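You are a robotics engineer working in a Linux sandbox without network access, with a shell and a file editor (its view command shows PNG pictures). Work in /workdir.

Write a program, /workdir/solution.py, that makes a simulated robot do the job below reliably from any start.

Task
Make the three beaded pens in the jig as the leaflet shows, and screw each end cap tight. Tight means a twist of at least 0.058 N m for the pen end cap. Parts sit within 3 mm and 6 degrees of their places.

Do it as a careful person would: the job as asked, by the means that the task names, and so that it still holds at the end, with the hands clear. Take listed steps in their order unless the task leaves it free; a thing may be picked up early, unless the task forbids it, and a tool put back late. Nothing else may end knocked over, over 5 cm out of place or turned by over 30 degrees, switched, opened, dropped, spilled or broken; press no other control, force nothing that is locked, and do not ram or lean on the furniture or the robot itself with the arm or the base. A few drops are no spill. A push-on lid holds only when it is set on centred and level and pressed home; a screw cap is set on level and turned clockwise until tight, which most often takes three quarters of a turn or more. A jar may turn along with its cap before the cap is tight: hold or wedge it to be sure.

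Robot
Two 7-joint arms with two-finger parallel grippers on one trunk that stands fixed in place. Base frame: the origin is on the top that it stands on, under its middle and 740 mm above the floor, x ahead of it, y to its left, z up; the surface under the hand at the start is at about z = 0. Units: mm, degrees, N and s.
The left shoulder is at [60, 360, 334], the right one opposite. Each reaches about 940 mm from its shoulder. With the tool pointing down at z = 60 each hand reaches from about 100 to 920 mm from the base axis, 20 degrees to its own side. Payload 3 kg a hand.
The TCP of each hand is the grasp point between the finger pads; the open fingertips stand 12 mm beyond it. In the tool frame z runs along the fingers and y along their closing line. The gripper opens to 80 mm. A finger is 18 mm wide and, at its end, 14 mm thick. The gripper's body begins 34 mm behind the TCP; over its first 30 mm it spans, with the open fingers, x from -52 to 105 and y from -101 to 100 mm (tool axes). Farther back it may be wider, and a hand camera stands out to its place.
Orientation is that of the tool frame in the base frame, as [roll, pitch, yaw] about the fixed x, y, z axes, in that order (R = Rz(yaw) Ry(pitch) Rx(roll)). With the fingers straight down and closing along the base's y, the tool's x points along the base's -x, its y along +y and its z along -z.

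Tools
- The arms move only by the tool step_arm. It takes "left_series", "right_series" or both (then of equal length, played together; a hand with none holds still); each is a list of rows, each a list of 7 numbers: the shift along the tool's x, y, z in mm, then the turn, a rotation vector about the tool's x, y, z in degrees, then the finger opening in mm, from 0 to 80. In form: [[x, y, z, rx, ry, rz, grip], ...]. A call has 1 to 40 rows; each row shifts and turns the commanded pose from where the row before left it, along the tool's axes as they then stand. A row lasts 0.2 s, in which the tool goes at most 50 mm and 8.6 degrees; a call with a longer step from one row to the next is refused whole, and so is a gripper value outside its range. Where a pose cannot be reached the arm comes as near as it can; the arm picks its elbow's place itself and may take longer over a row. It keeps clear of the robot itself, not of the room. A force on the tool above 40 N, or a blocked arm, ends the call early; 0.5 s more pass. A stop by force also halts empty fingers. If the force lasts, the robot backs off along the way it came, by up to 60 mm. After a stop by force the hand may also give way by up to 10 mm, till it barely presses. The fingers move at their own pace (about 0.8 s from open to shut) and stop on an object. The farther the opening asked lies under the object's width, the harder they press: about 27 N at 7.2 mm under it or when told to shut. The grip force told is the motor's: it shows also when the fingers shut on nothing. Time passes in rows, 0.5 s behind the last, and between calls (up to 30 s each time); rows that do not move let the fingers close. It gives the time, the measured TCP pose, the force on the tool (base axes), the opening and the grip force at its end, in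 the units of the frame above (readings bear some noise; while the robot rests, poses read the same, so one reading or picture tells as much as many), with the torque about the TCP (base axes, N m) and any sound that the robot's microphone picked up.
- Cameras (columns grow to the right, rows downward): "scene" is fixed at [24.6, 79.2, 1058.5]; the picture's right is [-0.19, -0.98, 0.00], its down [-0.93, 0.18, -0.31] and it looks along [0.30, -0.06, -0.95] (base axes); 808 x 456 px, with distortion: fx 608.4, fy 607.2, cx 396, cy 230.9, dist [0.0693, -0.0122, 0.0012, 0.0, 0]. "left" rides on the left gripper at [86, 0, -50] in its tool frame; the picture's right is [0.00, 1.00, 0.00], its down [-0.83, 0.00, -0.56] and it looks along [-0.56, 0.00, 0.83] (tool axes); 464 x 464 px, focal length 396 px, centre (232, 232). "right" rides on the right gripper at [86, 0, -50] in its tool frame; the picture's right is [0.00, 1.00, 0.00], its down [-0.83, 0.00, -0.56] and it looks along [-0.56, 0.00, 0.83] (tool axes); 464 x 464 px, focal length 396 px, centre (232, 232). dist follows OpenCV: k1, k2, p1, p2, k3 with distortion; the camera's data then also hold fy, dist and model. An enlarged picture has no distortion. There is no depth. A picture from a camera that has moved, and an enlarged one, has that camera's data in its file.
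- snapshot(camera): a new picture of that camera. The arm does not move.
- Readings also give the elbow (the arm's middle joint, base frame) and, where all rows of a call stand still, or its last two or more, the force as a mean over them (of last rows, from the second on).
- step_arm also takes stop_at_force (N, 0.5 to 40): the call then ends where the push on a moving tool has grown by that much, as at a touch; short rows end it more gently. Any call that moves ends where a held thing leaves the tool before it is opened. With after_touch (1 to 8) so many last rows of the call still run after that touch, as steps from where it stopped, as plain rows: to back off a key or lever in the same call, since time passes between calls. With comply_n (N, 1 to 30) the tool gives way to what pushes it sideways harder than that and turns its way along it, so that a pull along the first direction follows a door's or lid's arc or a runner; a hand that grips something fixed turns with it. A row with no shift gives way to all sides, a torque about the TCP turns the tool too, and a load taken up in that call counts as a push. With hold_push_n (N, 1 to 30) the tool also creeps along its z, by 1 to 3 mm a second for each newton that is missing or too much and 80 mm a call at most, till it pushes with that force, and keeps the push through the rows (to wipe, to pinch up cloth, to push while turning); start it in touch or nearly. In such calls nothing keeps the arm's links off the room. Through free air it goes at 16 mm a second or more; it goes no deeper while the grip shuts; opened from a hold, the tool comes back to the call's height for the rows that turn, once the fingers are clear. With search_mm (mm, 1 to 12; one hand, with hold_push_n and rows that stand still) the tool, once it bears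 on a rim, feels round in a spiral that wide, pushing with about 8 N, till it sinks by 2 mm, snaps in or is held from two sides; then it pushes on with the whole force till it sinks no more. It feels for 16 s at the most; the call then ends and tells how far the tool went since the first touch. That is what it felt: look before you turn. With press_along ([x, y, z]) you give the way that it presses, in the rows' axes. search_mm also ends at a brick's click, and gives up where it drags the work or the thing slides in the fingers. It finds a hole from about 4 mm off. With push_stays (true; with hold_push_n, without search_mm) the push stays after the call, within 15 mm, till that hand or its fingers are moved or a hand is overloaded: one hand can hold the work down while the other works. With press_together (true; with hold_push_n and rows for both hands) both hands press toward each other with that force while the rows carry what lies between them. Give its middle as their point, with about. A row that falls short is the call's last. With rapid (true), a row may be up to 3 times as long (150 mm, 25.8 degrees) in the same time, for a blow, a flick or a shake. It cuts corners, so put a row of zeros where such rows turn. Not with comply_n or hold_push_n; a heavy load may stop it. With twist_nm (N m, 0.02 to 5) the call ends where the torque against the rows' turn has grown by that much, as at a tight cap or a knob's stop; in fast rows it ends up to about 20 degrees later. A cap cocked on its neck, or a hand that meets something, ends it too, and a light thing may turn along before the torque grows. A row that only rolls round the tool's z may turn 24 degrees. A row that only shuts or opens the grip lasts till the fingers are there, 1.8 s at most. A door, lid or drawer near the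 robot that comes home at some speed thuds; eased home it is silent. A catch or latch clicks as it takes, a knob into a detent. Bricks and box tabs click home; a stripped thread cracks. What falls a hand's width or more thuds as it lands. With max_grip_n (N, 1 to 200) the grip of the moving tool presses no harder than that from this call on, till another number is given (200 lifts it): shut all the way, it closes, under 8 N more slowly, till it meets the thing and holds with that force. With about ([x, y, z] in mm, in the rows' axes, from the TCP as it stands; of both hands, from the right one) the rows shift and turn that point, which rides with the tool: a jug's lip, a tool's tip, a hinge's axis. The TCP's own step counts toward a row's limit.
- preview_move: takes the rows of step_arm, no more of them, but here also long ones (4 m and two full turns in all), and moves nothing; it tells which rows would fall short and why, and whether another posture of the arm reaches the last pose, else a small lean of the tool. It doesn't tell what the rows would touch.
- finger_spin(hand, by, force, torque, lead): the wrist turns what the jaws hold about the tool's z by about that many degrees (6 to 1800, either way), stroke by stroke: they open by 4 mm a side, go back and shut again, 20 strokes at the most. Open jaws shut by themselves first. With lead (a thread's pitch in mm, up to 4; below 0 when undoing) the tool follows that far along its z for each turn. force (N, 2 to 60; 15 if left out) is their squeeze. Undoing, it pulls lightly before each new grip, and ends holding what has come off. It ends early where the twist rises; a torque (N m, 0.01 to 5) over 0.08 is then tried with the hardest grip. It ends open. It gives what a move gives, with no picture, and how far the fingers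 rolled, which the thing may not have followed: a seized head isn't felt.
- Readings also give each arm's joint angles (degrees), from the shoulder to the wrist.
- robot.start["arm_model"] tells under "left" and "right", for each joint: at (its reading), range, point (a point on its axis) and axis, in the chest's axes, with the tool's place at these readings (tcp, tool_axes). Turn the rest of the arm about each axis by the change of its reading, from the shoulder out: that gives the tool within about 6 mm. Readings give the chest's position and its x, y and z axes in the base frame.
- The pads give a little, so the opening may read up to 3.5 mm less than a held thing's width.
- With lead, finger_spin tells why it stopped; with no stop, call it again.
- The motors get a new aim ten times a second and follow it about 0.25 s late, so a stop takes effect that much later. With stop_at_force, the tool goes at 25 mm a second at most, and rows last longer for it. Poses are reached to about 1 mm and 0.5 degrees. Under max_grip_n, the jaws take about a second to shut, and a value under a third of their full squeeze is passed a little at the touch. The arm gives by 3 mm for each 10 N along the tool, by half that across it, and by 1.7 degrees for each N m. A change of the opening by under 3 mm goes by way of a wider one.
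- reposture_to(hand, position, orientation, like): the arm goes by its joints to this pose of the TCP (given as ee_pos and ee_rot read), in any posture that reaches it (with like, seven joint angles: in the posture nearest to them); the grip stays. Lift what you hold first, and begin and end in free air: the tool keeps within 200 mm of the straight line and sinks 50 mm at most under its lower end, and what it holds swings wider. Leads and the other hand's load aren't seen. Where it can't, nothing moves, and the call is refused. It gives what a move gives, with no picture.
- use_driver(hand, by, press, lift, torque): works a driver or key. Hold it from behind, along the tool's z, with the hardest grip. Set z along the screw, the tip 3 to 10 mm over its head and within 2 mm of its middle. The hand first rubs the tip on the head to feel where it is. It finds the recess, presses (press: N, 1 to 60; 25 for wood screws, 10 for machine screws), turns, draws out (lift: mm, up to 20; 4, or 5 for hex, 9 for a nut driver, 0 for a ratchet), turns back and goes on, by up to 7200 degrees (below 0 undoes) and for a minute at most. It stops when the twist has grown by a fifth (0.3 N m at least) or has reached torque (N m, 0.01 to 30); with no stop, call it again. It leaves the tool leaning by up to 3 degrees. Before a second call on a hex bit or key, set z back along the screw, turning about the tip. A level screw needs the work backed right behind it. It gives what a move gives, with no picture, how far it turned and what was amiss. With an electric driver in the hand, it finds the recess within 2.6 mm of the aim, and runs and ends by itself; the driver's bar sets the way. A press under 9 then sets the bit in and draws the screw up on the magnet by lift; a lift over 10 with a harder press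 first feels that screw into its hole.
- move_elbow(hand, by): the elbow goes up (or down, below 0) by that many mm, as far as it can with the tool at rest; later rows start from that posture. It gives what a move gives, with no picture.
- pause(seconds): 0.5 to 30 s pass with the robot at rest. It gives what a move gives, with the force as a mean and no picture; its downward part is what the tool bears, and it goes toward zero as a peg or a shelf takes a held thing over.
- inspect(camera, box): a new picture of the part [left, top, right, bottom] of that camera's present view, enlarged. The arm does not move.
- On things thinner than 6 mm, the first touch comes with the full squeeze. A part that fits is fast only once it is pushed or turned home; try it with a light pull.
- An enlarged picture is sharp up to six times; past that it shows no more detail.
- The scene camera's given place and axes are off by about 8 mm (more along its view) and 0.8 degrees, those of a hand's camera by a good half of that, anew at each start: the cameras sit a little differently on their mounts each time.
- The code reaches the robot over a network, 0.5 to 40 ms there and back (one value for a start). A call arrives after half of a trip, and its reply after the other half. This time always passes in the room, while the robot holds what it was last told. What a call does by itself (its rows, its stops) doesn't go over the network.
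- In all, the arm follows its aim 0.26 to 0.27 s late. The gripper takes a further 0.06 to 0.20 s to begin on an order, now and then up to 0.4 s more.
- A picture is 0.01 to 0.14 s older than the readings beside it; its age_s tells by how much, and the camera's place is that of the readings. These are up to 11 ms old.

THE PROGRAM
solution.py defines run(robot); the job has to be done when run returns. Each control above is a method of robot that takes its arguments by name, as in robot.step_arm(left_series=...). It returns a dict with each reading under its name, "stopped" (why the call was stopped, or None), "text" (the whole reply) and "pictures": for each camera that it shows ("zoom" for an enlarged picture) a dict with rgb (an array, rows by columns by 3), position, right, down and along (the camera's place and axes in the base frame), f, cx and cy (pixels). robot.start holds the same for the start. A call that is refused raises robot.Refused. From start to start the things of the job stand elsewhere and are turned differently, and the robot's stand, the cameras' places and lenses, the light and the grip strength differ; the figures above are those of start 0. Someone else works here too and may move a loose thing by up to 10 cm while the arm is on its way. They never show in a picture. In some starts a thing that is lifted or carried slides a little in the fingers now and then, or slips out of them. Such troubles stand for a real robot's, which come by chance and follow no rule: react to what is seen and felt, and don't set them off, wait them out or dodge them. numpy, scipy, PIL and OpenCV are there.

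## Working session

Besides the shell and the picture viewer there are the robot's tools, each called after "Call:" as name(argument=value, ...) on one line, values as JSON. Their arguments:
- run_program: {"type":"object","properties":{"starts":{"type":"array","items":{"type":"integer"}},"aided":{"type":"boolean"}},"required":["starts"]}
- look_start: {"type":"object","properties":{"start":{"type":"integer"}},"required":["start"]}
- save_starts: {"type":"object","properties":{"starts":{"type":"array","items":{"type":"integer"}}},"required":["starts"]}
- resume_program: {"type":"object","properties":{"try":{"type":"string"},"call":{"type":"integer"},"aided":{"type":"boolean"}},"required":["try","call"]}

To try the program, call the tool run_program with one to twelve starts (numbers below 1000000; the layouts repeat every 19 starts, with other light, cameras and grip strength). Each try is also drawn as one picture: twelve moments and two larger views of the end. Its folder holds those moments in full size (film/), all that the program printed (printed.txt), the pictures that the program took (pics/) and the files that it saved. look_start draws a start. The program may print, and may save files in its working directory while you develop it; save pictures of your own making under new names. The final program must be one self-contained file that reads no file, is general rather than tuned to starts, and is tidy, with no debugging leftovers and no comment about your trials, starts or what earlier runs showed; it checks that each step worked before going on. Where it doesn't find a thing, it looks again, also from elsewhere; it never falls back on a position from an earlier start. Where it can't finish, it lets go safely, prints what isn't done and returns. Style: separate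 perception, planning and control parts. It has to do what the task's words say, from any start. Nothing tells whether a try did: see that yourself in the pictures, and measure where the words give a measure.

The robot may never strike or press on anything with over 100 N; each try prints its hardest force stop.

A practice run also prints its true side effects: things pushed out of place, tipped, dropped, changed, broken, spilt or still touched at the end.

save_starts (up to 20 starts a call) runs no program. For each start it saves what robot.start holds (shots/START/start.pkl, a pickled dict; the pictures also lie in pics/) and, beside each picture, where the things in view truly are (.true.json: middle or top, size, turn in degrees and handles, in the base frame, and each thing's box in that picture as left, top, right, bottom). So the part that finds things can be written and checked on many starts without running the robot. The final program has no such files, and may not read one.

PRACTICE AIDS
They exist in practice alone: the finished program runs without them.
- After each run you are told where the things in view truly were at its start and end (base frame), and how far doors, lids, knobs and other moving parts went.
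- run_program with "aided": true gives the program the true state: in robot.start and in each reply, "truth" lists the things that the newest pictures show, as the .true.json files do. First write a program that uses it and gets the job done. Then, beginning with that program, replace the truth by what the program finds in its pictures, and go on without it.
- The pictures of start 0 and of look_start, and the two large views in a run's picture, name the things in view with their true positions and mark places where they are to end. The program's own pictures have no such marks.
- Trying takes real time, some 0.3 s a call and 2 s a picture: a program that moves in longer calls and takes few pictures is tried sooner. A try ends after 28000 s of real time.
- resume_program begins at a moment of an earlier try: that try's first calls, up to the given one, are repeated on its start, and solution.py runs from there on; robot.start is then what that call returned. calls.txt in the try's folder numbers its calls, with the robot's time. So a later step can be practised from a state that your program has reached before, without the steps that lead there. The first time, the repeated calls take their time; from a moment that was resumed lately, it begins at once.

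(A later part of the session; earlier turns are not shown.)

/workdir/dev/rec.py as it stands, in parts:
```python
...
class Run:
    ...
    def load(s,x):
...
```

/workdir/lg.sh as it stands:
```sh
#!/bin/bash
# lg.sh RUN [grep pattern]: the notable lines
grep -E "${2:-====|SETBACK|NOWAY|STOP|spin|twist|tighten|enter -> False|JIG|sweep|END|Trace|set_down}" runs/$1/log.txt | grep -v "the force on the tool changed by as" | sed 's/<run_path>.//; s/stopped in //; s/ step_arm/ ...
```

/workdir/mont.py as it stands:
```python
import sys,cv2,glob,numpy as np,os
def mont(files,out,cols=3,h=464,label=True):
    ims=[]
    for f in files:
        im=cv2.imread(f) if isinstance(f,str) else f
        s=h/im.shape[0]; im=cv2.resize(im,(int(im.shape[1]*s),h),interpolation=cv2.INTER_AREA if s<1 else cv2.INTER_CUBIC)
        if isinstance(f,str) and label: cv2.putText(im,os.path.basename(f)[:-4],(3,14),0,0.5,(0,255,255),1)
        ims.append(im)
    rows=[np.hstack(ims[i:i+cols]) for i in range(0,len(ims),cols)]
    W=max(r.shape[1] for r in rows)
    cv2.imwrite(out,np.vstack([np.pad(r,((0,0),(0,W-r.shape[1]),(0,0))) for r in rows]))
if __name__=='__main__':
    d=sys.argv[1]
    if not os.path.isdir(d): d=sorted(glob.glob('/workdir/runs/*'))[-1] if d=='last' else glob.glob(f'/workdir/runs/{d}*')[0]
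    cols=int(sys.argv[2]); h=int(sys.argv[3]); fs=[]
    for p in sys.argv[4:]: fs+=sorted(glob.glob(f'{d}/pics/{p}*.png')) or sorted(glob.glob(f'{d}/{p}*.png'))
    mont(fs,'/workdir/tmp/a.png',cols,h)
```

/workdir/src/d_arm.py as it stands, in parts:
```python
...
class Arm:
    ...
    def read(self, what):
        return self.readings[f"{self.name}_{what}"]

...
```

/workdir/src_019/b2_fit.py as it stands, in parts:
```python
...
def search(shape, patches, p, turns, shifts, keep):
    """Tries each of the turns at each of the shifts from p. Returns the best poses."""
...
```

```bash
cd /workdir; for s in 57 59 61 62 63; do echo "--- $s"; grep XP runs/027_start$s/log.txt | cut -c15- | sed 's/the twist at the wrist rose to the torqu/TW/; s/\[ *[0-9.-]* *[0-9.-]* *\([0-9.]*\) *\]/z\1/' | cut -c1-120; done | head -150; ./lg.sh 027_start65 "====|SETBACK|NOWAY|heard|SEARCH|END|Trace"
```

```text
--- 57
start tot 0 B-37 t0 z81 cz153 ct0 beads 19 -62 -155 z156.9 w 21.3
spin 120 -> 120.0/2  tot 118 B-38 t0 z81 cz153 ct0 beads 20 -61 -154 z156.6 w 21.5
spin 120 -> 120.0/2  tot 237 B-38 t0 z81 cz152 ct0 beads 20 -61 -155 z156.5 w 21.5
spin 120 -> 120.0/2  tot 355 B-37 t0 z81 cz152 ct0 beads 20 -61 -155 z156.4 w 21.2
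spin 120 -> 120.0/2  tot 473 B-37 t0 z81 cz152 ct0 beads 19 -62 -155 z156.3 w 20.5
spin 120 -> 120.0/2  tot 590 B-38 t0 z81 cz152 ct0 beads 19 -61 -155 z155.8 w 21.6
spin 120 -> 120.0/2  tot 708 B-38 t0 z81 cz151 ct0 beads 20 -61 -155 z155.1 w 20.2
spin 120 -> 120.0/2  tot 826 B-37 t0 z81 cz151 ct0 beads 19 -62 -155 z154.5 w 20.7
spin 120 -> 120.0/2  tot 938 B-38 t0 z81 cz151 ct0 beads 16 -73 159 z153.7 w 21.1
spin 120 -> 120.0/2  tot 1048 B-37 t0 z81 cz151 ct0 beads -16 -153 71 z153.2 w 20.8
spin 120 -> 70.0/3 TW tot 1123 B-37 t0 z81 cz151 ct0 beads -28 177 13 z152.8 w 21.4
rehold tot 1123 B-37 t0 z81 cz151 ct0 beads -28 177 13 z156.8 w 21.4
wrench 0.072 True tot 1123 B-45 t0 z81 cz151 ct0 beads -28 177 13 z157. w 11.7
wrench 0.072 True tot 1122 B-47 t0 z81 cz151 ct0 beads -28 177 13 z156.9 w 12.0
wrench 0.09 True tot 1122 B-57 t0 z81 cz151 ct0 beads -27 178 14 z156.8 w 12.0
wrench 0.09 True tot 1122 B-51 t0 z81 cz151 ct0 beads -27 178 13 z156.8 w 12.4
left tot 1122 B-38 t0 z81 cz151 ct0 beads -28 177 13 z192.4 w 22.0
top bead 0.02 True tot 1122 B-39 t0 z81 cz151 ct0 beads -28 176 12 z142.7 w 15.7
top bead 0.04 True tot 1123 B-39 t0 z81 cz151 ct0 beads -30 173 8 z143.1 w 15.9
rehold tot 1123 B-38 t0 z81 cz151 ct0 beads -30 173 8 z157. w 21.7
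spin -60 -> -42.0/2 TW tot 1121 B-22 t0 z81 cz151 ct0 beads -29 174 9 z156.9 w 21.1
spin -300 -> -9.0/2 TW tot 1121 B-22 t0 z81 cz151 ct0 beads -29 174 9 z156.8 w 20.2
spin -300 -> -38.0/2 TW tot 1120 B-22 t0 z81 cz151 ct0 beads -29 174 9 z156.5 w 20.6
spin -300 -> -9.0/2 TW tot 1120 B-22 t0 z81 cz151 ct0 beads -29 174 9 z156.4 w 21.4
spin -40 -> -17.0/2 TW tot 1119 B-22 t0 z81 cz151 ct0 beads -29 174 9 z156.2 w 21.0
spin -40 -> -40.0/2  tot 1119 B23 t0 z81 cz151 ct0 beads -29 174 9 z156.4 w 21.0
spin -40 -> -40.0/1  tot 1118 B38 t0 z81 cz151 ct0 beads -29 174 9 z156.4 w 21.1
spin -40 -> -17.0/2 TW tot 1118 B38 t0 z81 cz151 ct0 beads -29 175 10 z156.3 w 20.0
spin -40 -> -40.0/2  tot 1117 B38 t0 z81 cz151 ct0 beads -29 175 10 z156.2 w 21.0
spin -40 -> -7.0/2 TW tot 1116 B38 t0 z81 cz151 ct0 beads -29 175 10 z156. w 21.4
spin -40 -> -40.0/2  tot 1116 B38 t0 z81 cz151 ct0 beads -29 175 10 z155.8 w 20.7
spin -40 -> -8.0/2 TW tot 1115 B38 t0 z81 cz151 ct0 beads -29 175 10 z155.8 w 19.7
spin -40 -> -8.0/2 TW tot 1115 B38 t0 z81 cz151 ct0 beads -29 175 10 z155.6 w 21.3
spin -40 -> -17.0/2 TW tot 1114 B38 t0 z81 cz151 ct0 beads -29 175 10 z155.8 w 21.0
spin -40 -> -8.0/2 TW tot 1114 B38 t0 z81 cz151 ct0 beads -29 175 10 z155.6 w 21.2
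spin -40 -> -17.0/2 TW tot 1113 B38 t0 z81 cz151 ct0 beads -29 175 11 z155.7 w 20.8
--- 59
start tot 0 B-25 t0 z81 cz153 ct0 beads -132 -149 -65 z157. w 21.4
spin 120 -> 120.0/2  tot 121 B-22 t0 z81 cz153 ct0 beads -132 -149 -65 z156.4 w 21.5
spin 120 -> 120.0/2  tot 238 B-24 t0 z81 cz152 ct0 beads -131 -148 -64 z156.1 w 21.6
spin 120 -> 120.0/2  tot 356 B-23 t0 z81 cz152 ct0 beads -132 -149 -64 z155.6 w 21.6
spin 120 -> 120.0/2  tot 474 B-24 t0 z81 cz152 ct0 beads -132 -149 -65 z155.3 w 21.0
spin 120 -> 120.0/2  tot 588 B-25 t0 z81 cz152 ct0 beads -132 -148 -65 z154.8 w 20.7
spin 120 -> 120.0/2  tot 705 B-24 t0 z81 cz151 ct0 beads -131 -148 -64 z154.6 w 21.3
spin 120 -> 120.0/2  tot 824 B-22 t1 z81 cz151 ct1 beads -132 -149 -64 z154.2 w 20.5
spin 120 -> 120.0/2  tot 937 B-23 t0 z81 cz151 ct0 beads -133 -150 -81 z153.7 w 21.5
spin 120 -> 120.0/2  tot 1050 B-24 t0 z81 cz151 ct1 beads -135 -155 -87 z153.4 w 21.5
spin 120 -> 120.0/4  tot 1164 B-25 t0 z81 cz151 ct1 beads -141 -168 -101 z153.3 w 21.4
spin 120 -> 2.0/2 TW tot 1165 B-25 t0 z81 cz151 ct0 beads -142 -168 -101 z154.4 w 21.0
rehold tot 1165 B-25 t0 z81 cz151 ct0 beads -142 -168 -101 z157.1 w 21.0
wrench 0.072 False tot 1165 B-33 t0 z81 cz151 ct0 beads -142 -168 -101 z156.9 w 12.3
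wrench 0.072 True tot 1165 B-31 t0 z81 cz151 ct0 beads -142 -168 -101 z156.4 w 12.0
wrench 0.09 True tot 1165 B-39 t0 z81 cz151 ct0 beads -142 -169 -102 z156.5 w 12.0
wrench 0.09 True tot 1165 B-36 t0 z81 cz151 ct0 beads -142 -168 -101 z156.5 w 11.9
left tot 1165 B-25 t0 z81 cz151 ct0 beads -142 -168 -101 z192.9 w 22.2
top bead 0.02 True tot 1165 B-26 t0 z81 cz151 ct0 beads -143 -170 -102 z142.6 w 15.7
top bead 0.04 True tot 1164 B-29 t0 z81 cz151 ct0 beads -143 -171 -104 z142.6 w 15.6
rehold tot 1165 B-24 t0 z81 cz151 ct0 beads -144 -172 -105 z156.9 w 21.9
spin -60 -> -43.0/2 TW tot 1163 B-9 t0 z81 cz151 ct0 beads -143 -171 -104 z156. w 21.3
spin -300 -> -33.0/2 TW tot 1163 B-9 t0 z81 cz151 ct0 beads -143 -171 -104 z155.8 w 20.9
spin -300 -> -9.0/2 TW tot 1163 B-9 t0 z81 cz151 ct0 beads -143 -171 -104 z155.7 w 20.3
spin -300 -> -77.0/4 TW tot 1162 B51 t0 z81 cz151 ct0 beads -143 -171 -104 z155.6 w 21.4
spin -40 -> -40.0/2  tot 1162 B51 t0 z81 cz151 ct0 beads -143 -171 -104 z155.6 w 21.1
spin -40 -> -8.0/2 TW tot 1161 B51 t0 z81 cz151 ct0 beads -143 -171 -104 z155.5 w 20.8
spin -40 -> -40.0/2  tot 1161 B51 t0 z81 cz151 ct0 beads -143 -171 -104 z155.3 w 21.2
spin -40 -> -17.0/2 TW tot 1161 B51 t0 z81 cz151 ct0 beads -143 -171 -104 z155.3 w 20.4
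spin -40 -> -40.0/2  tot 1160 B51 t0 z81 cz151 ct0 beads -143 -171 -104 z154.8 w 21.2
spin -40 -> -40.0/2  tot 1160 B95 t0 z81 cz151 ct0 beads -143 -171 -103 z154.8 w 21.3
spin -40 -> -40.0/2  tot 1158 B111 t0 z81 cz151 ct0 beads -143 -170 -103 z154.3 w 21.5
spin -40 -> -40.0/2  tot 1140 B111 t0 z81 cz151 ct0 beads -143 -170 -103 z154.2 w 20.4
spin -40 -> -40.0/2  tot 1103 B110 t0 z81 cz151 ct0 beads -141 -167 -100 z153.7 w 20.2
spin -40 -> -40.0/2  tot 1069 B111 t0 z81 cz151 ct0 beads -139 -161 -94 z153.2 w 20.4
spin -40 -> -40.0/1  tot 1035 B111 t0 z81 cz151 ct0 beads -137 -156 -85 z153.1 w 21.0
spin -40 -> -40.0/1  tot 998 B111 t0 z81 cz151 ct1 beads -133 -140 -52 z152.9 w 20.6
--- 61
start tot 0 B27 t0 z81 cz153 ct0 beads 82 17 -143 z157.4 w 21.4
spin 120 -> 120.0/2  tot 118 B26 t0 z81 cz153 ct0 beads 82 18 -143 z157.3 w 21.5
spin 120 -> 120.0/2  tot 237 B26 t0 z81 cz152 ct0 beads 82 18 -142 z156.7 w 21.5
spin 120 -> 120.0/2  tot 354 B25 t0 z81 cz152 ct0 beads 83 18 -142 z156.5 w 21.5
spin 120 -> 120.0/2  tot 472 B25 t0 z81 cz152 ct0 beads 83 18 -142 z156.7 w 21.2
spin 120 -> 120.0/2  tot 590 B26 t0 z81 cz152 ct0 beads 82 17 -143 z156.7 w 20.4
spin 120 -> 120.0/2  tot 707 B26 t0 z81 cz151 ct0 beads 82 18 -143 z156.6 w 20.6
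spin 120 -> 120.0/2  tot 825 B26 t0 z81 cz151 ct0 beads 82 17 -144 z156.7 w 20.1
spin 120 -> 120.0/2  tot 941 B25 t0 z81 cz151 ct0 beads 82 17 -144 z156.8 w 21.2
spin 120 -> 48.0/2 TW tot 994 B25 t0 z81 cz151 ct0 beads 82 17 -145 z155.8 w 21.3
rehold tot 994 B25 t0 z81 cz151 ct0 beads 82 17 -145 z156.6 w 21.3
wrench 0.072 True tot 1001 B22 t1 z81 cz151 ct1 beads 82 16 -145 z156.6 w 12.2
wrench 0.072 True tot 1002 B20 t1 z81 cz151 ct1 beads 82 17 -145 z156.4 w 12.1
wrench 0.09 True tot 1012 B17 t1 z81 cz151 ct0 beads 81 16 -146 z156.5 w 12.5
wrench 0.09 False tot 1016 B16 t0 z81 cz151 ct0 beads 81 15 -147 z156.3 w 11.8
left tot 1015 B24 t0 z81 cz151 ct0 beads 81 16 -147 z191.1 w 22.0
top bead 0.02 True tot 1016 B26 t0 z81 cz151 ct0 beads 80 14 -150 z142.9 w 15.6
top bead 0.04 False tot 1016 B24 t0 z81 cz151 ct0 beads 75 2 -178 z142.9 w 15.6
rehold tot 1015 B26 t0 z81 cz151 ct0 beads 75 2 -178 z156.9 w 21.6
spin -60 -> -60.0/1  tot 975 B42 t0 z81 cz151 ct0 beads 76 3 -177 z156.9 w 21.2
spin -300 -> -300.0/3  tot 677 B40 t0 z81 cz152 ct0 beads 76 3 -176 z158.5 w 21.3
spin -300 -> -280.0/3 it has come off its thread and is still  tot 403 B40 t1 z86 cz157 ct1 beads 76 3 -176 z164.6 w 12.
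--- 62
start tot 0 B-155 t1 z81 cz153 ct1 beads -166 -116 8 z156.4 w 21.8
spin 120 -> 120.0/2  tot 116 B-158 t0 z81 cz153 ct0 beads -166 -116 8 z156.1 w 21.6
spin 120 -> 120.0/2  tot 235 B-158 t0 z81 cz152 ct0 beads -167 -117 7 z155.8 w 21.6
spin 120 -> 120.0/2  tot 354 B-158 t0 z81 cz152 ct0 beads -167 -117 7 z154.9 w 21.1
spin 120 -> 120.0/2  tot 472 B-159 t0 z81 cz152 ct0 beads -166 -116 8 z154.3 w 19.9
spin 120 -> 120.0/2  tot 590 B-158 t0 z81 cz152 ct0 beads -170 -125 -22 z153.4 w 20.6
spin 120 -> 120.0/3  tot 702 B-158 t0 z81 cz152 ct0 beads -175 -154 -96 z152.5 w 21.2
spin 120 -> 120.0/3  tot 821 B-158 t0 z81 cz151 ct0 beads 170 154 152 z153. w 20.2
spin 120 -> 120.0/4  tot 952 B-160 t0 z81 cz151 ct0 beads 149 93 47 z152.8 w 21.3
spin 120 -> 120.0/2  tot 1072 B-158 t0 z81 cz151 ct0 beads 138 65 1 z153.2 w 21.3
spin 120 -> 120.0/3  tot 1186 B-158 t0 z81 cz151 ct0 beads 131 50 -15 z153. w 21.4
spin 120 -> 2.0/2 TW tot 1195 B-158 t0 z81 cz151 ct0 beads 129 47 -18 z152.8 w 21.3
rehold tot 1195 B-158 t0 z81 cz151 ct0 beads 129 47 -18 z155.8 w 21.3
wrench 0.072 True tot 1196 B-162 t0 z81 cz151 ct0 beads 129 46 -19 z155.7 w 12.2
wrench 0.072 True tot 1195 B-162 t0 z81 cz151 ct0 beads 129 47 -18 z155.7 w 12.0
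wrench 0.09 True tot 1195 B-163 t0 z81 cz151 ct1 beads 129 47 -18 z155.7 w 11.9
wrench 0.09 True tot 1195 B-163 t0 z81 cz151 ct0 beads 129 47 -18 z155.6 w 11.9
left tot 1195 B-157 t0 z81 cz151 ct0 beads 129 47 -18 z191.8 w 22.1
top bead 0.02 True tot 1196 B-159 t0 z82 cz152 ct0 beads 128 45 -20 z142.9 w 14.5
top bead 0.04 True tot 1195 B-159 t0 z81 cz151 ct0 beads 127 43 -22 z141.4 w 14.7
rehold tot 1195 B-158 t0 z81 cz151 ct0 beads 127 43 -22 z156.5 w 21.3
spin -60 -> -48.0/2 TW tot 1195 B-142 t0 z81 cz151 ct0 beads 127 43 -22 z156.3 w 21.0
spin -300 -> -2.0/2 TW tot 1194 B-142 t0 z81 cz151 ct0 beads 128 43 -22 z155.9 w 20.3
spin -300 -> -98.0/4 TW tot 1194 B-82 t0 z81 cz151 ct0 beads 128 43 -22 z155.6 w 20.7
spin -300 -> -37.0/2 TW tot 1194 B-82 t0 z81 cz151 ct0 beads 127 43 -22 z155.5 w 20.7
spin -40 -> -8.0/2 TW tot 1194 B-82 t0 z81 cz151 ct0 beads 127 43 -22 z155.6 w 20.4
spin -40 -> -40.0/2  tot 1193 B-83 t0 z81 cz151 ct0 beads 128 44 -21 z155.7 w 21.2
spin -40 -> -17.0/2 TW tot 1193 B-82 t0 z81 cz151 ct0 beads 128 43 -22 z155.7 w 20.3
spin -40 -> -40.0/2  tot 1193 B-82 t0 z81 cz151 ct0 beads 128 43 -21 z155.6 w 20.9
spin -40 -> -2.0/2 TW tot 1193 B-80 t0 z81 cz151 ct0 beads 128 43 -21 z155.4 w 20.5
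spin -40 -> -40.0/2  tot 1193 B-81 t0 z81 cz151 ct0 beads 128 43 -22 z155.6 w 20.8
spin -40 -> -2.0/2 TW tot 1192 B-82 t0 z81 cz151 ct0 beads 128 43 -21 z155.4 w 20.2
spin -40 -> -40.0/3  tot 1193 B-81 t0 z81 cz151 ct0 beads 127 43 -22 z155.4 w 21.0
spin -40 -> -2.0/2 TW tot 1192 B-81 t0 z81 cz151 ct0 beads 128 43 -22 z155.4 w 20.0
spin -40 -> -2.0/2 TW tot 1192 B-81 t0 z81 cz151 ct0 beads 128 43 -22 z155.3 w 20.3
spin -40 -> -40.0/2  tot 1192 B-82 t0 z81 cz151 ct0 beads 128 44 -21 z155.5 w 21.0
spin -40 -> -2.0/2 TW tot 1192 B-82 t0 z81 cz151 ct0 beads 128 43 -21 z155.4 w 20.3
--- 63
start tot 0 B148 t0 z81 cz153 ct0 beads 84 -103 -121 z155.7 w 21.4
spin 120 -> 120.0/2  tot 113 B143 t0 z81 cz153 ct0 beads 84 -103 -121 z155.7 w 21.5
spin 120 -> 120.0/2  tot 233 B144 t0 z81 cz153 ct0 beads 85 -103 -121 z155.7 w 21.5
spin 120 -> 120.0/2  tot 349 B143 t0 z81 cz152 ct0 beads 84 -103 -121 z155.5 w 21.2
spin 120 -> 120.0/2  tot 466 B143 t0 z81 cz152 ct0 beads 85 -103 -121 z155.6 w 20.5
spin 120 -> 120.0/2  tot 584 B144 t1 z81 cz152 ct1 beads 85 -103 -121 z155.5 w 21.2
spin 120 -> 120.0/2  tot 701 B145 t1 z81 cz152 ct1 beads 84 -104 -122 z155.7 w 21.2
spin 120 -> 120.0/2  tot 819 B145 t1 z81 cz151 ct1 beads 84 -103 -121 z155.7 w 20.7
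spin 120 -> 120.0/2  tot 936 B144 t1 z81 cz151 ct1 beads 84 -103 -121 z156. w 21.4
spin 120 -> 120.0/2  tot 1052 B145 t1 z81 cz151 ct1 beads 84 -103 -122 z155.9 w 20.5
spin 120 -> 44.0/2 TW tot 1088 B144 t0 z81 cz151 ct0 beads 84 -104 -123 z156.2 w 21.0
rehold tot 1088 B144 t0 z81 cz151 ct0 beads 84 -104 -123 z156.5 w 21.0
wrench 0.072 True tot 1097 B138 t0 z81 cz151 ct0 beads 84 -104 -123 z156.6 w 11.9
 125   191 fit ======== black barrel -> black  real 296 cpu 59
 357   511 recover SETBACK Setback: the black barrel is not seen in its socket
 459   696 search_near SEARCH [ 377.8 -277.2   17.2]
 625   941 search_near SEARCH [ 378.8 -222.    19.2]
 650  1022 END real 1117 cpu 241
```

```bash
cd /workdir && cat > dev/rel4.py <<'EOF'
import re,sys,glob
w=lambda a,p:(a+p/2)%p-p/2
for d in sorted(glob.glob(f'/workdir/runs/{sys.argv[1]}_start*')):
    out=d[-2:]; jig=None; by=None
    T=open(d+'/log.txt').read()
    jig=int(re.search(r'jig (-?\d+) ',T[T.index('screw_down ->'):])[1])
    for l in T.splitlines():
        m=re.search(r'measure_barrel.*yaw (-?[\d.]+) sup.*yaw (-?\d+) tilt',l)
        if m: by=int(m[2])
        m=re.search(r'measure_seat.*(daisy|lantern) bead \dv.*yaw (-?[\d.]+) sup ([\d.]+).*yaw (-?\d+) tilt',l)
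        if m and m[1] not in out:
            P=180 if m[1]=='daisy' else 45
            out+=f" | {m[1]} placed {w(int(m[4])-jig,P):+.0f} (meas {w(float(m[2])-jig,P):+.0f} s{m[3]}) barrel {w(by-jig,60):+.0f} e {w(int(m[4])-jig,P)-w(by-jig,60):+.0f}"
    for l in T.splitlines():
        if 'screw_down ->' in l:
            b=int(re.search(r'(pink|teal|lack) barrel z[\d.]+ y(-?\d+)',l)[2]); m=re.search(r'(daisy|antern) bead z[\d.]+ y(-?\d+)',l)
            if m: out+=f" || {m[1]} {w(int(m[2])-jig,180 if m[1]=='daisy' else 45)-w(b-jig,60):+.0f} b{w(b-jig,60):+.0f}"
    print(out)
EOF
python3 dev/rel4.py 026; ./lg.sh 027_start65 "." 220 | awk '$1>=125' | head -40
```

```text
57 | daisy placed +0 (meas -2 s0.60) barrel +0 e +0 | lantern placed +0 (meas +0 s0.71) barrel +0 e +0 || daisy -1 b-8 || antern -12 b-8
58 | daisy placed +1 (meas +0 s0.72) barrel +1 e +0 | lantern placed +0 (meas +1 s0.73) barrel +0 e +0 || daisy -19 b-8 || antern +1 b-4
59 | daisy placed +0 (meas -1 s0.65) barrel +1 e -1 | lantern placed +0 (meas -0 s0.75) barrel +0 e +0 || daisy -1 b-8 || antern +10 b-7
60 | daisy placed +0 (meas -0 s0.73) barrel +0 e +0 | lantern placed +0 (meas -1 s0.75) barrel +2 e -2 || daisy -3 b-8 || antern -3 b-8
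61 | daisy placed +0 (meas -0 s0.63) barrel +0 e +0 | lantern placed +0 (meas +0 s0.71) barrel -3 e +3 || daisy -1 b-8 || antern +18 b-8
62 | daisy placed +2 (meas +0 s0.65) barrel +4 e -2 | lantern placed +2 (meas +2 s0.71) barrel +0 e +2 || daisy -20 b-8
63 | daisy placed +0 (meas -1 s0.67) barrel +2 e -2 | lantern placed +0 (meas -1 s0.77) barrel +4 e -4 || daisy -29 b-8 || antern +3 b-7
64 | daisy placed +1 (meas -1 s0.64) barrel +2 e -1 | lantern placed +0 (meas +0 s0.64) barrel +3 e -3 || daisy +52 b-7 || antern -3 b-6
65 | daisy placed +0 (meas -0 s0.59) barrel -2 e +2 | lantern placed -1 (meas -1 s0.76) barrel +0 e -1 || daisy +2 b-8 || antern +18 b-8
66 | lantern placed +0 (meas -0 s0.71) barrel +3 e -3 || antern -4 b-8
 125   191   #37 measure_socket 0.1s 1v  [280.3 -96.3  48.2] lean 0.0 yaw -172.3 sup 0.72 moved [-0.8 -0.4  0.2]
 125   191   #38 measure_socket 0.1s 1v  [272.1 -36.8  48.1] lean 0.0 yaw -172.5 sup 0.71 moved [-0.8 -0.3  0.1]
 125   191   #39 measure_socket 0.1s 1v  [264.   22.6  48. ] lean 0.0 yaw -172.4 sup 0.75 moved [-0.7 -0.4  0. ]
 125   191   #40 calibrate_near 0.2s 17 agree True err [-2.32, 1.52, -3.33, 0.18, -0.28, 0.06] off [0.76, -0.35, 0.61]
 125   191 fit ======== black barrel -> black  real 296 cpu 59
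 129   199   #41 measure_barrel 1.3s 2v barrel [ 380.  -214.5   76.6] lean 0.1 yaw 3.0 sup 0.71 tip [ 380.1 -214.5  145.6] <black barrel err [ 0.   0.5 -0.4] yaw -90 tilt 0>
 130   205  approach -> left [ 380.1 -214.5  120.6] yaw -135 tilt 0 cost 1.1 direct True at [-0.1 -0.  44. ] q [ 46  31  17 102 -12  49 -67]
 136   210   #42 measure_again 0.1s sup 0.68 moved [-0.1 -0.2 -0. ] tip [-0.1 -0.1 -0. ] <black barrel err [-0.1  0.3 -0.4] yaw -90 tilt 0>
 143   220   #43 measure_load 0.2s sup 0.33 at [-2.6 -0.3 62.9] axis [   6    0 -100] moved [-2.4 -0.3 19.6] <black barrel err [-2.2 -1.4 14.8] yaw -90 tilt 0>
 143   220  pick -> width 1.7 of 3.0 F 22.3
 147   230   #44 measure_socket 0.2s 2v  [265.   22.7  48.1] lean 0.0 yaw -171.9 sup 0.75 moved [ 0.3 -0.3  0.1]
 148   230   #45 measure_load 0.3s sup 0.31 at [-4.  -0.2 62.3] axis [   9    0 -100] moved [-3.8 -0.2 18.9] <black barrel err [ 4.3 -1.  14.8] yaw 30 tilt 0>
 150   234   #46 measure_load 0.3s sup 0.42 at [-3.4 -0.1 62.6] axis [   3    0 -100] moved [-3.2 -0.1 19.3] <black barrel err [ 2.2 -4.9 13.8] yaw -23 tilt 5>
 152   236   #47 measure_load 0.3s sup 0.42 at [-0.7 -0.1 62. ] axis [  -1    0 -100] moved [-0.5 -0.1 18.7] <black barrel err [ 0.9 -4.2 14.5] yaw -26 tilt 5>
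 154   238   #48 measure_load 0.2s sup 0.43 at [ 2.7 -0.4 61.2] axis [  -7    0 -100] moved [ 2.9 -0.4 17.9] <black barrel err [ 1.2 -2.7 15.3] yaw -26 tilt 5>
 154   238 enter goal [264.6  23.7 143. ] yaw -74 tilt 0 mouth [265.   22.7  48.1]
 217   332  enter -> False [  3.7 -10.1  38.9] F [-0.1, -0.3, 0.2]
 221   338   #49 measure_socket 0.2s 2v  [265.   22.9  47.9] lean 0.0 yaw -171.6 sup 0.35 moved [ 0.3 -0.1 -0.1]
 221   338 refind REFIND 2
 234   345  refind ->  [281.4 -35.3  -0. ] lean 0.0 yaw 97.4 sup 0.68
 238   354   #50 measure_socket 0.2s 2v  [265.   23.   47.9] lean 0.0 yaw -171.8 sup 0.41 moved [-0.8 -0.2 -0.1]
 239   354   #51 measure_load 0.2s sup 0.32 at [ 4.2 -0.3 65.5] axis [-10   1 -99] moved [ 4.4 -0.3 22.1] <black barrel err [  1.8 -12.3   8.5] yaw -31 tilt 15>
 241   358   #52 measure_load 0.2s sup 0.37 at [ 6.1 -0.4 65.7] axis [  -9    1 -100] moved [ 6.3 -0.4 22.3] <black barrel err [ 4.2 -8.5  9.2] yaw -18 tilt 9>
 243   360   #53 measure_load 0.3s sup 0.38 at [ 5.7 -0.3 66.6] axis [  -8    1 -100] moved [ 5.9 -0.3 23.3] <black barrel err [ 4.6 -9.1  8.2] yaw -16 tilt 10>
 243   360 enter goal [266.3  22.9 146.9] yaw -64 tilt -5 mouth [265.   23.   47.9]
 302   450  enter -> False [ 0.6 -0.6 40.3] F [-0.4, -0.1, -0.4]
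 306   456   #54 measure_socket 0.2s 2v  [264.9  23.1  48.3] lean 0.0 yaw -171.1 sup 0.38 moved [-0.8 -0.1  0.3]
 307   456   #55 measure_load 0.2s sup 0.34 at [ 4.  -0.1 72.6] axis [ -10    0 -100] moved [ 4.1 -0.1 29.3] <black barrel err [-16.5   2.    0.2] yaw -135 tilt 18>
 309   459   #56 measure_load 0.3s sup 0.27 at [ 2.1 -0.  70.9] axis [   1   -1 -100] moved [ 2.3 -0.  27.5] <black barrel err [-18.2   2.8   3.5] yaw -138 tilt 13>
 311   461   #57 measure_load 0.3s sup 0.29 at [ 1.  -0.1 73. ] axis [  -3    0 -100] moved [ 1.2 -0.1 29.7] <black barrel err [-19.5   3.9  -0.6] yaw -140 tilt 18>
 313   463   #58 measure_load 0.3s sup 0.20 at [ 0.   0.2 43.3] axis [  -1    0 -100] moved [ 0.2  0.2 -0.1] <black barrel err [-19.6   3.2  30. ] yaw -139 tilt 17>
 313   463 enter goal [266.8  22.9 154. ] yaw -188 tilt -2 mouth [264.9  23.1  48.3]
 321   475  enter -> True [ 0.5  0.4 -2.5] F [0.3, -0.2, 0.5]
 327   482   #59 measure_barrel 0.9s 2v barrel [266.9  22.4  79.1] lean 2.9 yaw 179.6 sup 0.16 tip [270.1  23.8 148. ] <black barrel err [-31.1  13.4  44.1] yaw -118 tilt 60>
 327   482 refind REFIND 2
 340   492  refind ->  [281.6 -35.3  -0. ] lean 0.0 yaw 97.5 sup 0.68
 344   501   #60 measure_barrel 1.5s 2v barrel [262.3  20.7  80.4] lean 2.3 yaw -177.2 sup 0.16 tip [262.7  17.9 149.4] <black barrel err [-35.7  11.7  45.4] yaw -118 tilt 60>
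 344   501 refind REFIND 2
 357   511  refind ->  [281.6 -35.   -0. ] lean 0.0 yaw 97.4 sup 0.68
 357   511 recover SETBACK Setback: the black barrel is not seen in its socket
```

```bash
cd /workdir && ./lg.sh 026_start58 "." 260 | awk '$1>=565 && $1<=880' | head -60; ls runs/026_start58/pics | wc -l
```

```text
 566   896  enter -> True [-0.4 -0.7  0.1] F [0.2, -0.4, 0.6]
 570   902   #117 measure_seat 0.1s round bead 1v  [332.5 110.9 135.3] lean 0.9 yaw 67.9 sup 0.75 over -0.9 <pink bead err [-0.5 -1.1 -0.7] yaw -165 tilt 0>
 570   902 fit ======== blue round bead -> teal  real 1201 cpu 163
 574   913   #118 measure_part 0.7s 2v round bead [257.1 431.   15.4] lean 0.0 yaw 2.9 sup 0.76 hsv [207.05999755859375, 0.5899999737739563, 0.6700000166893005] <blue bead err [-0.9  0.   0.4] yaw -22 tilt 0>
 575   923  approach -> left [257.4 430.9  24.7] yaw -15 tilt 35 cost 5.7 direct True at [-5.   0.   7.8] q [ 10   7 -20 167 -19  40  -8]
 581   927   #119 measure_again 0.0s sup 0.73 moved [-0.2  0.3  0. ] tip [-0.2  0.3  0. ] <blue bead err [-1.1  0.3  0.4] yaw -22 tilt 0>
 589   936   #120 measure_load 0.1s sup 0.62 at [-5.2  0.1  8.3] axis [ 57   0 -82] moved [ 0.   0.1 -0.1] <blue bead err [-0.8  0.4  0.1] yaw -23 tilt 1>
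 589   936  pick -> width 15.3 of 16.4 F 18.9
 590   940   STOP left row 14 (left hand): the held thing left the tool; the commanded pose is now the measured one {'heard': 'thud'} [357.3 283.9 195.7] F [0.3, 1.4, 0.3] q [ 24 -19 -10 158  -4  59   3]
 590   940 recover SETBACK Dropped: it slipped out of the fingers
 593   946 search_near SEARCH [357.3 283.9 195.7]
 605   952   #121 find_small_parts 2.8s 
 605   952 sweep_table (0, 0, 0)
 679  1028   #122 measure_barrel 0.2s 1v barrel [ 380.4 -234.9   77.4] lean 2.3 yaw -0.4 sup 0.12 tip [ 382.8 -236.1  146.4] <black barrel err [  54.4 -225.9   -3.6] yaw -154 tilt 0>
 679  1028   #123 measure_barrel 0.6s 3v barrel [ 380.8 -174.4   76.2] lean 3.3 yaw 24.2 sup 0.08 tip [ 384.4 -172.7  145. ] <black barrel err [  54.8 -165.4   -4.8] yaw -154 tilt 0>
 679  1028   #124 measure_barrel 0.4s 2v barrel [ 381.2 -115.6   75.9] lean 1.2 yaw 23.7 sup 0.05 tip [ 382.4 -114.8  144.9] <black barrel err [  55.2 -106.6   -5.1] yaw -154 tilt 0>
 679  1028   #125 find_small_parts 19.1s rou0.67(270,312) end0.41(240,-83) end0.40(369,-272)
 679  1028 sweep_table (35, -45, 0)
 753  1122   #126 measure_barrel 0.5s 2v barrel [ 380.2 -236.3   77.2] lean 2.7 yaw 5.9 sup 0.09 tip [ 382.8 -238.2  146.1] <black barrel err [  54.2 -227.3   -3.8] yaw -154 tilt 0>
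 753  1122   #127 measure_barrel 0.9s 3v barrel [ 380.3 -174.    75.3] lean 2.2 yaw -1.1 sup 0.07 tip [ 382.1 -172.1  144.3] <black barrel err [  54.3 -165.    -5.7] yaw -154 tilt 0>
 753  1122   #128 measure_barrel 0.6s 2v barrel [ 379.5 -115.9   76.6] lean 2.1 yaw -0.2 sup 0.07 tip [ 380.8 -118.   145.5] <black barrel err [  53.5 -106.9   -4.4] yaw -154 tilt 0>
 753  1122   #129 find_small_parts 21.4s end0.46(290,-17) end0.44(241,-82)
 753  1122 sweep_table (-35, 45, 0)
 827  1220   #130 measure_barrel 0.2s 1v barrel [ 380.4 -233.8   77.2] lean 1.9 yaw -26.7 sup 0.35 tip [ 382.  -232.1  146.1] <black barrel err [  54.4 -224.8   -3.8] yaw -154 tilt 0>
 827  1220   #131 measure_barrel 0.2s 1v barrel [ 379.9 -177.6   77.3] lean 0.2 yaw -0.3 sup 0.22 tip [ 380.2 -177.4  146.3] <black barrel err [  53.9 -168.6   -3.7] yaw -154 tilt 0>
 827  1220   #132 measure_barrel 0.6s 2v barrel [ 380.4 -114.9   78.8] lean 2.6 yaw -7.9 sup 0.10 tip [ 383.1 -116.6  147.8] <black barrel err [  54.4 -105.9   -2.2] yaw -154 tilt 0>
 827  1220   #133 find_small_parts 18.5s end0.40(369,-272)
 827  1220 fit ======== purple round bead -> black  real 1570 cpu 244
 832  1260   #134 measure_part 0.6s 2v round bead [306.4 175.9   7.5] lean 0.0 yaw 0.7 sup 0.76 hsv [279.5400085449219, 0.550000011920929, 0.6100000143051147] <purple bead err [-0.6 -0.1  0.5] yaw -88 tilt 0>
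 833  1265  approach -> right [306.4 175.9  13.7] yaw 140 tilt 0 cost 1.0 direct True at [0.  0.  6.2] q [ -78  -43  144  114   42   36 -102]
 839  1270   #135 measure_again 0.0s sup 0.75 moved [-0.2 -0.   0. ] tip [-0.2 -0.   0. ] <purple bead err [-0.8 -0.1  0.5] yaw -88 tilt 0>
 848  1280   #136 measure_load 0.1s sup 0.67 at [-0.8  0.2  5.2] axis [   0    0 -100] moved [-0.   0.2 -0.3] <purple bead err [-0.6 -0.1  0.2] yaw -88 tilt 1>
 848  1280  pick -> width 15.0 of 16.5 F 20.0
 852  1287   #137 measure_barrel 0.7s 2v barrel [325.5  -8.5  81. ] lean 0.1 yaw -0.6 sup 0.71 tip [325.4  -8.5 150. ] <black barrel err [-0.5  0.5 -0. ] yaw -154 tilt 0>
 853  1287   #138 measure_load 0.1s sup 0.71 at [-0.8  0.2  5.3] axis [   0    0 -100] moved [-0.   0.2 -0.1] <purple bead err [-0.8  0.1 -0.4] yaw -148 tilt 1>
 855  1290   #139 measure_load 0.1s sup 0.74 at [-0.8  0.2  5.3] axis [   0    0 -100] moved [-0.   0.2 -0.1] <purple bead err [-0.9  0.6 -0.2] yaw -153 tilt 1>
 855  1290 enter goal [325.4  -9.3 143.7] yaw 75 tilt 0 mouth [325.4  -8.5 150. ]
 863  1300  enter -> True [0.1 0.8 0.3] F [-0.2, -0.1, 0.2]
 867  1305   #140 measure_seat 0.1s round bead 1v  [325.8  -7.7 135.8] lean 0.3 yaw -62.2 sup 0.72 over -0.6 <purple bead err [-1.2  0.3 -0.2] yaw -154 tilt 0>
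 867  1305 fit ======== chrome end cap -> pink  real 1632 cpu 250
 870  1324   STOP left  {'left hand out of reach, approached as far as the arm can': 'row 27 (row 27: the arm is stretched; short by 9.0 mm and 0.0 degrees)'} [ 335.4 -314.1  455.8] F [-0.3, 0.2, -0.3] q [ 59  49  28  28 -22 105  63]
 870  1324 recover SETBACK Setback: the arm was stopped on its way
 872  1329   NOWAY left [ 335.4 -314.1  455.8] yaw -10 tilt 0 -> [ 300.8 -325.5  116.6] yaw -30 tilt 0 [ 60  51  28  23 -22 107  62]
 876  1344   #141 measure_part 4.6s 2v end cap [ 300.6 -325.7    7.2] lean 0.0 yaw -3.6 sup 0.70 hsv [34.43000030517578, 0.23999999463558197, 0.5] <end cap err [-1.4  0.3 -0.8] yaw -132 tilt 0>
 877  1353  approach -> left [ 300.6 -325.7   13.7] yaw -120 tilt 0 cost 3.1 direct True at [0.  0.  6.5] q [ 48  60  30  78 -34  51 -33]
958
```

View /workdir/runs/026_start58/film.png

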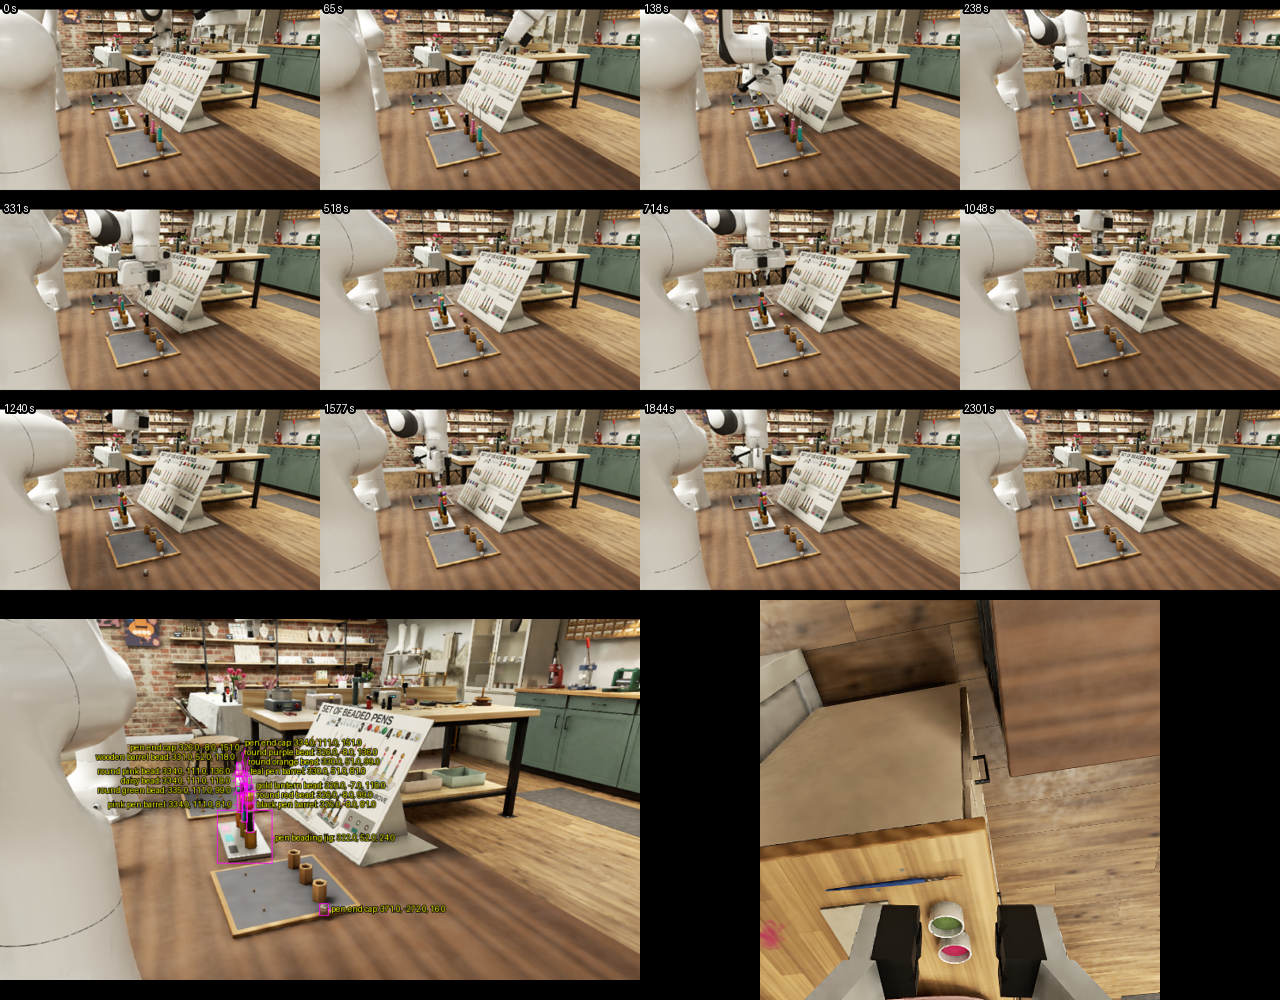

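```bash
cd /workdir && cat dev/rec.py | head -70; python3 - <<'EOF'
import pickle
R=pickle.load(open('/workdir/runs/026_start58/rec.pkl','rb'))
def walk(x):
    if isinstance(x,dict):
        if 'view' in x: yield x
        else:
            for v in x.values(): yield from walk(v)
    elif isinstance(x,(list,tuple)):
        for v in x: yield from walk(v)
for i in range(120,136):
    for v in walk(R[i][1]):
        b=[t for t in v['truth'] if 'blue' in t['name']]
        if b: print(i,R[i][0],v['view'],b[0]['centre'])
EOF
sed -n 588,594p runs/026_start58/calls.txt | cut -c1-600
```

```text
import os; os.environ['OMP_NUM_THREADS']='1'; os.environ['OPENBLAS_NUM_THREADS']='1'
import sys,time,glob,pickle; sys.path.insert(0,'/workdir')
from mont import mont
exec(''.join(open(f).read() for f in sorted(glob.glob('/workdir/src/[abc]*.py'))))
np.set_printoptions(precision=2, suppress=True, linewidth=200)
KINDS={k.name:k for k in (ROUND,WOODEN,LANTERN,DAISY,CAP,BARREL)}
class Run:
    def __init__(s,d):
        s.dir=d if os.path.isdir(d) else glob.glob(f'/workdir/runs/{d}')[0]
        s.rec=pickle.load(open(s.dir+'/rec.pkl','rb'))
        s.files=[f for f in sorted(glob.glob(s.dir+'/pics/*.png'),key=lambda f:int(os.path.basename(f).split('_')[0])) if not os.path.basename(f).startswith('000_')]
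    def rgb(s,i): return cv2.imread(s.files[i-1])[:,:,::-1].copy()
    def load(s,x):
        if isinstance(x,(list,tuple)): return [s.load(y) for y in x]
        if not isinstance(x,dict): return x
        if 'view' in x:
            v=View.__new__(View); i=x['view']; v.rgb=s.rgb(i)
            if x['size']>v.rgb.shape[0]: v.rgb=stitch({'rgb':s.rgb(i-1)},[{'rgb':s.rgb(i+k)} for k in range(4)])['rgb']
            v.camera=Camera(); vars(v.camera).update(x['cam']); v.opening,v.f,v.centre,v.nominal,v.truth=x['opening'],x['f'],x['centre'],x['nominal'],x['truth']; v.file=s.files[i-1]; v.place(); return v
        if 'part' in x: return Part(KINDS[x['part']],x['p'],x['R'],x['hsv'],x['support'])
        if 'fit' in x: return Fit(x['p'],x['R'],x['support'])
        if 'kind' in x: return KINDS[x['kind']]
        if 'pen' in x: return Pen(x['pen'],x['index'],s.load(x['stack']),s.load(x['barrel']))
        if 'camera' in x: c=Camera(); vars(c).update(x['camera']); return c
        if 'scene' in x: return Scene([Column(np.array([60,360.]),400,72,(0,23)),Column(np.array([60,-360.]),400,72,(0,23)),Column(np.array([4,0.]),400,50)],**{k:s.load(v) for k,v in x['scene'].items()})
        return x
    def get(s,i): n,a,k,r=s.rec[i]; return s.load(a),k,s.load(r)
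    def of(s,name): return [i for i,r in enumerate(s.rec) if r[0]==name]
def runs(pat): return [Run(d) for d in sorted(glob.glob(f'/workdir/runs/{pat}')) if os.path.exists(d+'/rec.pkl')]
def draw(shape,view,p,R,reach,size=464,centre=None,dots=True):
    centre=p if centre is None else centre
    patch=Patch(view,centre,reach); s=size/(2*reach/patch.mm_per_px); c=patch.project(centre)
    M=np.array([[s,0,size/2-s*c[0]],[0,s,size/2-s*c[1]]]); im=cv2.warpAffine(patch.rgb[:,:,::-1].copy(),M,(size,size),flags=cv2.INTER_CUBIC)
    at,px,nr,w=patch.edges_of(shape,p,R)
    if len(at) and dots:
        o,wo=patch.nearest_edges(px,nr,0.22)
        for q,x in zip((px-c)*s+size/2,wo): cv2.circle(im,(int(q[0]*16),int(q[1]*16)),12,(0,int(255*x),int(255*(1-x))),-1,cv2.LINE_AA,4)
    return im
def truth_near(view,p,word=''):
    T=[t for t in view.truth if word in t['name'] and not any(w in t['name'] for w in('board','leaflet','jig'))]
    return min(T,key=lambda t:np.linalg.norm(np.array(t['centre'])-p)) if T else None
120 measure_load 205 [257.0, 432.0, 41.0]
121 find_small_parts 207 [-69.0, 493.0, 8.0]
121 find_small_parts 212 [-69.0, 493.0, 8.0]
122 measure_barrel 260 [-69.0, 493.0, 8.0]
123 measure_barrel 266 [-69.0, 493.0, 8.0]
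123 measure_barrel 255 [-69.0, 493.0, 8.0]
123 measure_barrel 260 [-69.0, 493.0, 8.0]
124 measure_barrel 266 [-69.0, 493.0, 8.0]
124 measure_barrel 260 [-69.0, 493.0, 8.0]
125 find_small_parts 217 [-69.0, 493.0, 8.0]
125 find_small_parts 222 [-69.0, 493.0, 8.0]
125 find_small_parts 227 [-69.0, 493.0, 8.0]
125 find_small_parts 232 [-69.0, 493.0, 8.0]
125 find_small_parts 238 [-69.0, 493.0, 8.0]
125 find_small_parts 245 [-69.0, 493.0, 8.0]
125 find_small_parts 250 [-69.0, 493.0, 8.0]
125 find_small_parts 255 [-69.0, 493.0, 8.0]
125 find_small_parts 260 [-69.0, 493.0, 8.0]
125 find_small_parts 266 [-69.0, 493.0, 8.0]
126 measure_barrel 306 [-69.0, 493.0, 8.0]
126 measure_barrel 316 [-69.0, 493.0, 8.0]
127 measure_barrel 322 [-69.0, 493.0, 8.0]
127 measure_barrel 311 [-69.0, 493.0, 8.0]
127 measure_barrel 316 [-69.0, 493.0, 8.0]
128 measure_barrel 322 [-69.0, 493.0, 8.0]
128 measure_barrel 316 [-69.0, 493.0, 8.0]
129 find_small_parts 273 [-69.0, 493.0, 8.0]
129 find_small_parts 278 [-69.0, 493.0, 8.0]
129 find_small_parts 283 [-69.0, 493.0, 8.0]
129 find_small_parts 288 [-69.0, 493.0, 8.0]
129 find_small_parts 294 [-69.0, 493.0, 8.0]
129 find_small_parts 301 [-69.0, 493.0, 8.0]
129 find_small_parts 306 [-69.0, 493.0, 8.0]
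129 find_small_parts 311 [-69.0, 493.0, 8.0]
129 find_small_parts 316 [-69.0, 493.0, 8.0]
129 find_small_parts 322 [-69.0, 493.0, 8.0]
130 measure_barrel 372 [-69.0, 493.0, 8.0]
131 measure_barrel 372 [-69.0, 493.0, 8.0]
132 measure_barrel 378 [-69.0, 493.0, 8.0]
132 measure_barrel 372 [-69.0, 493.0, 8.0]
133 find_small_parts 329 [-69.0, 493.0, 8.0]
133 find_small_parts 334 [-69.0, 493.0, 8.0]
133 find_small_parts 339 [-69.0, 493.0, 8.0]
133 find_small_parts 344 [-69.0, 493.0, 8.0]
133 find_small_parts 350 [-69.0, 493.0, 8.0]
133 find_small_parts 357 [-69.0, 493.0, 8.0]
133 find_small_parts 362 [-69.0, 493.0, 8.0]
133 find_small_parts 367 [-69.0, 493.0, 8.0]
133 find_small_parts 372 [-69.0, 493.0, 8.0]
133 find_small_parts 378 [-69.0, 493.0, 8.0]
134 measure_part 384 [-69.0, 493.0, 8.0]
134 measure_part 385 [-69.0, 493.0, 8.0]
135 measure_again 386 [-69.0, 493.0, 8.0]
588 763.7 s inspect
589 763.7 s inspect
590 763.8 s inspect
591 769.8 s preview_move
592 773.1 s step_arm
593 773.2 s inspect
594 774.1 s preview_move
```

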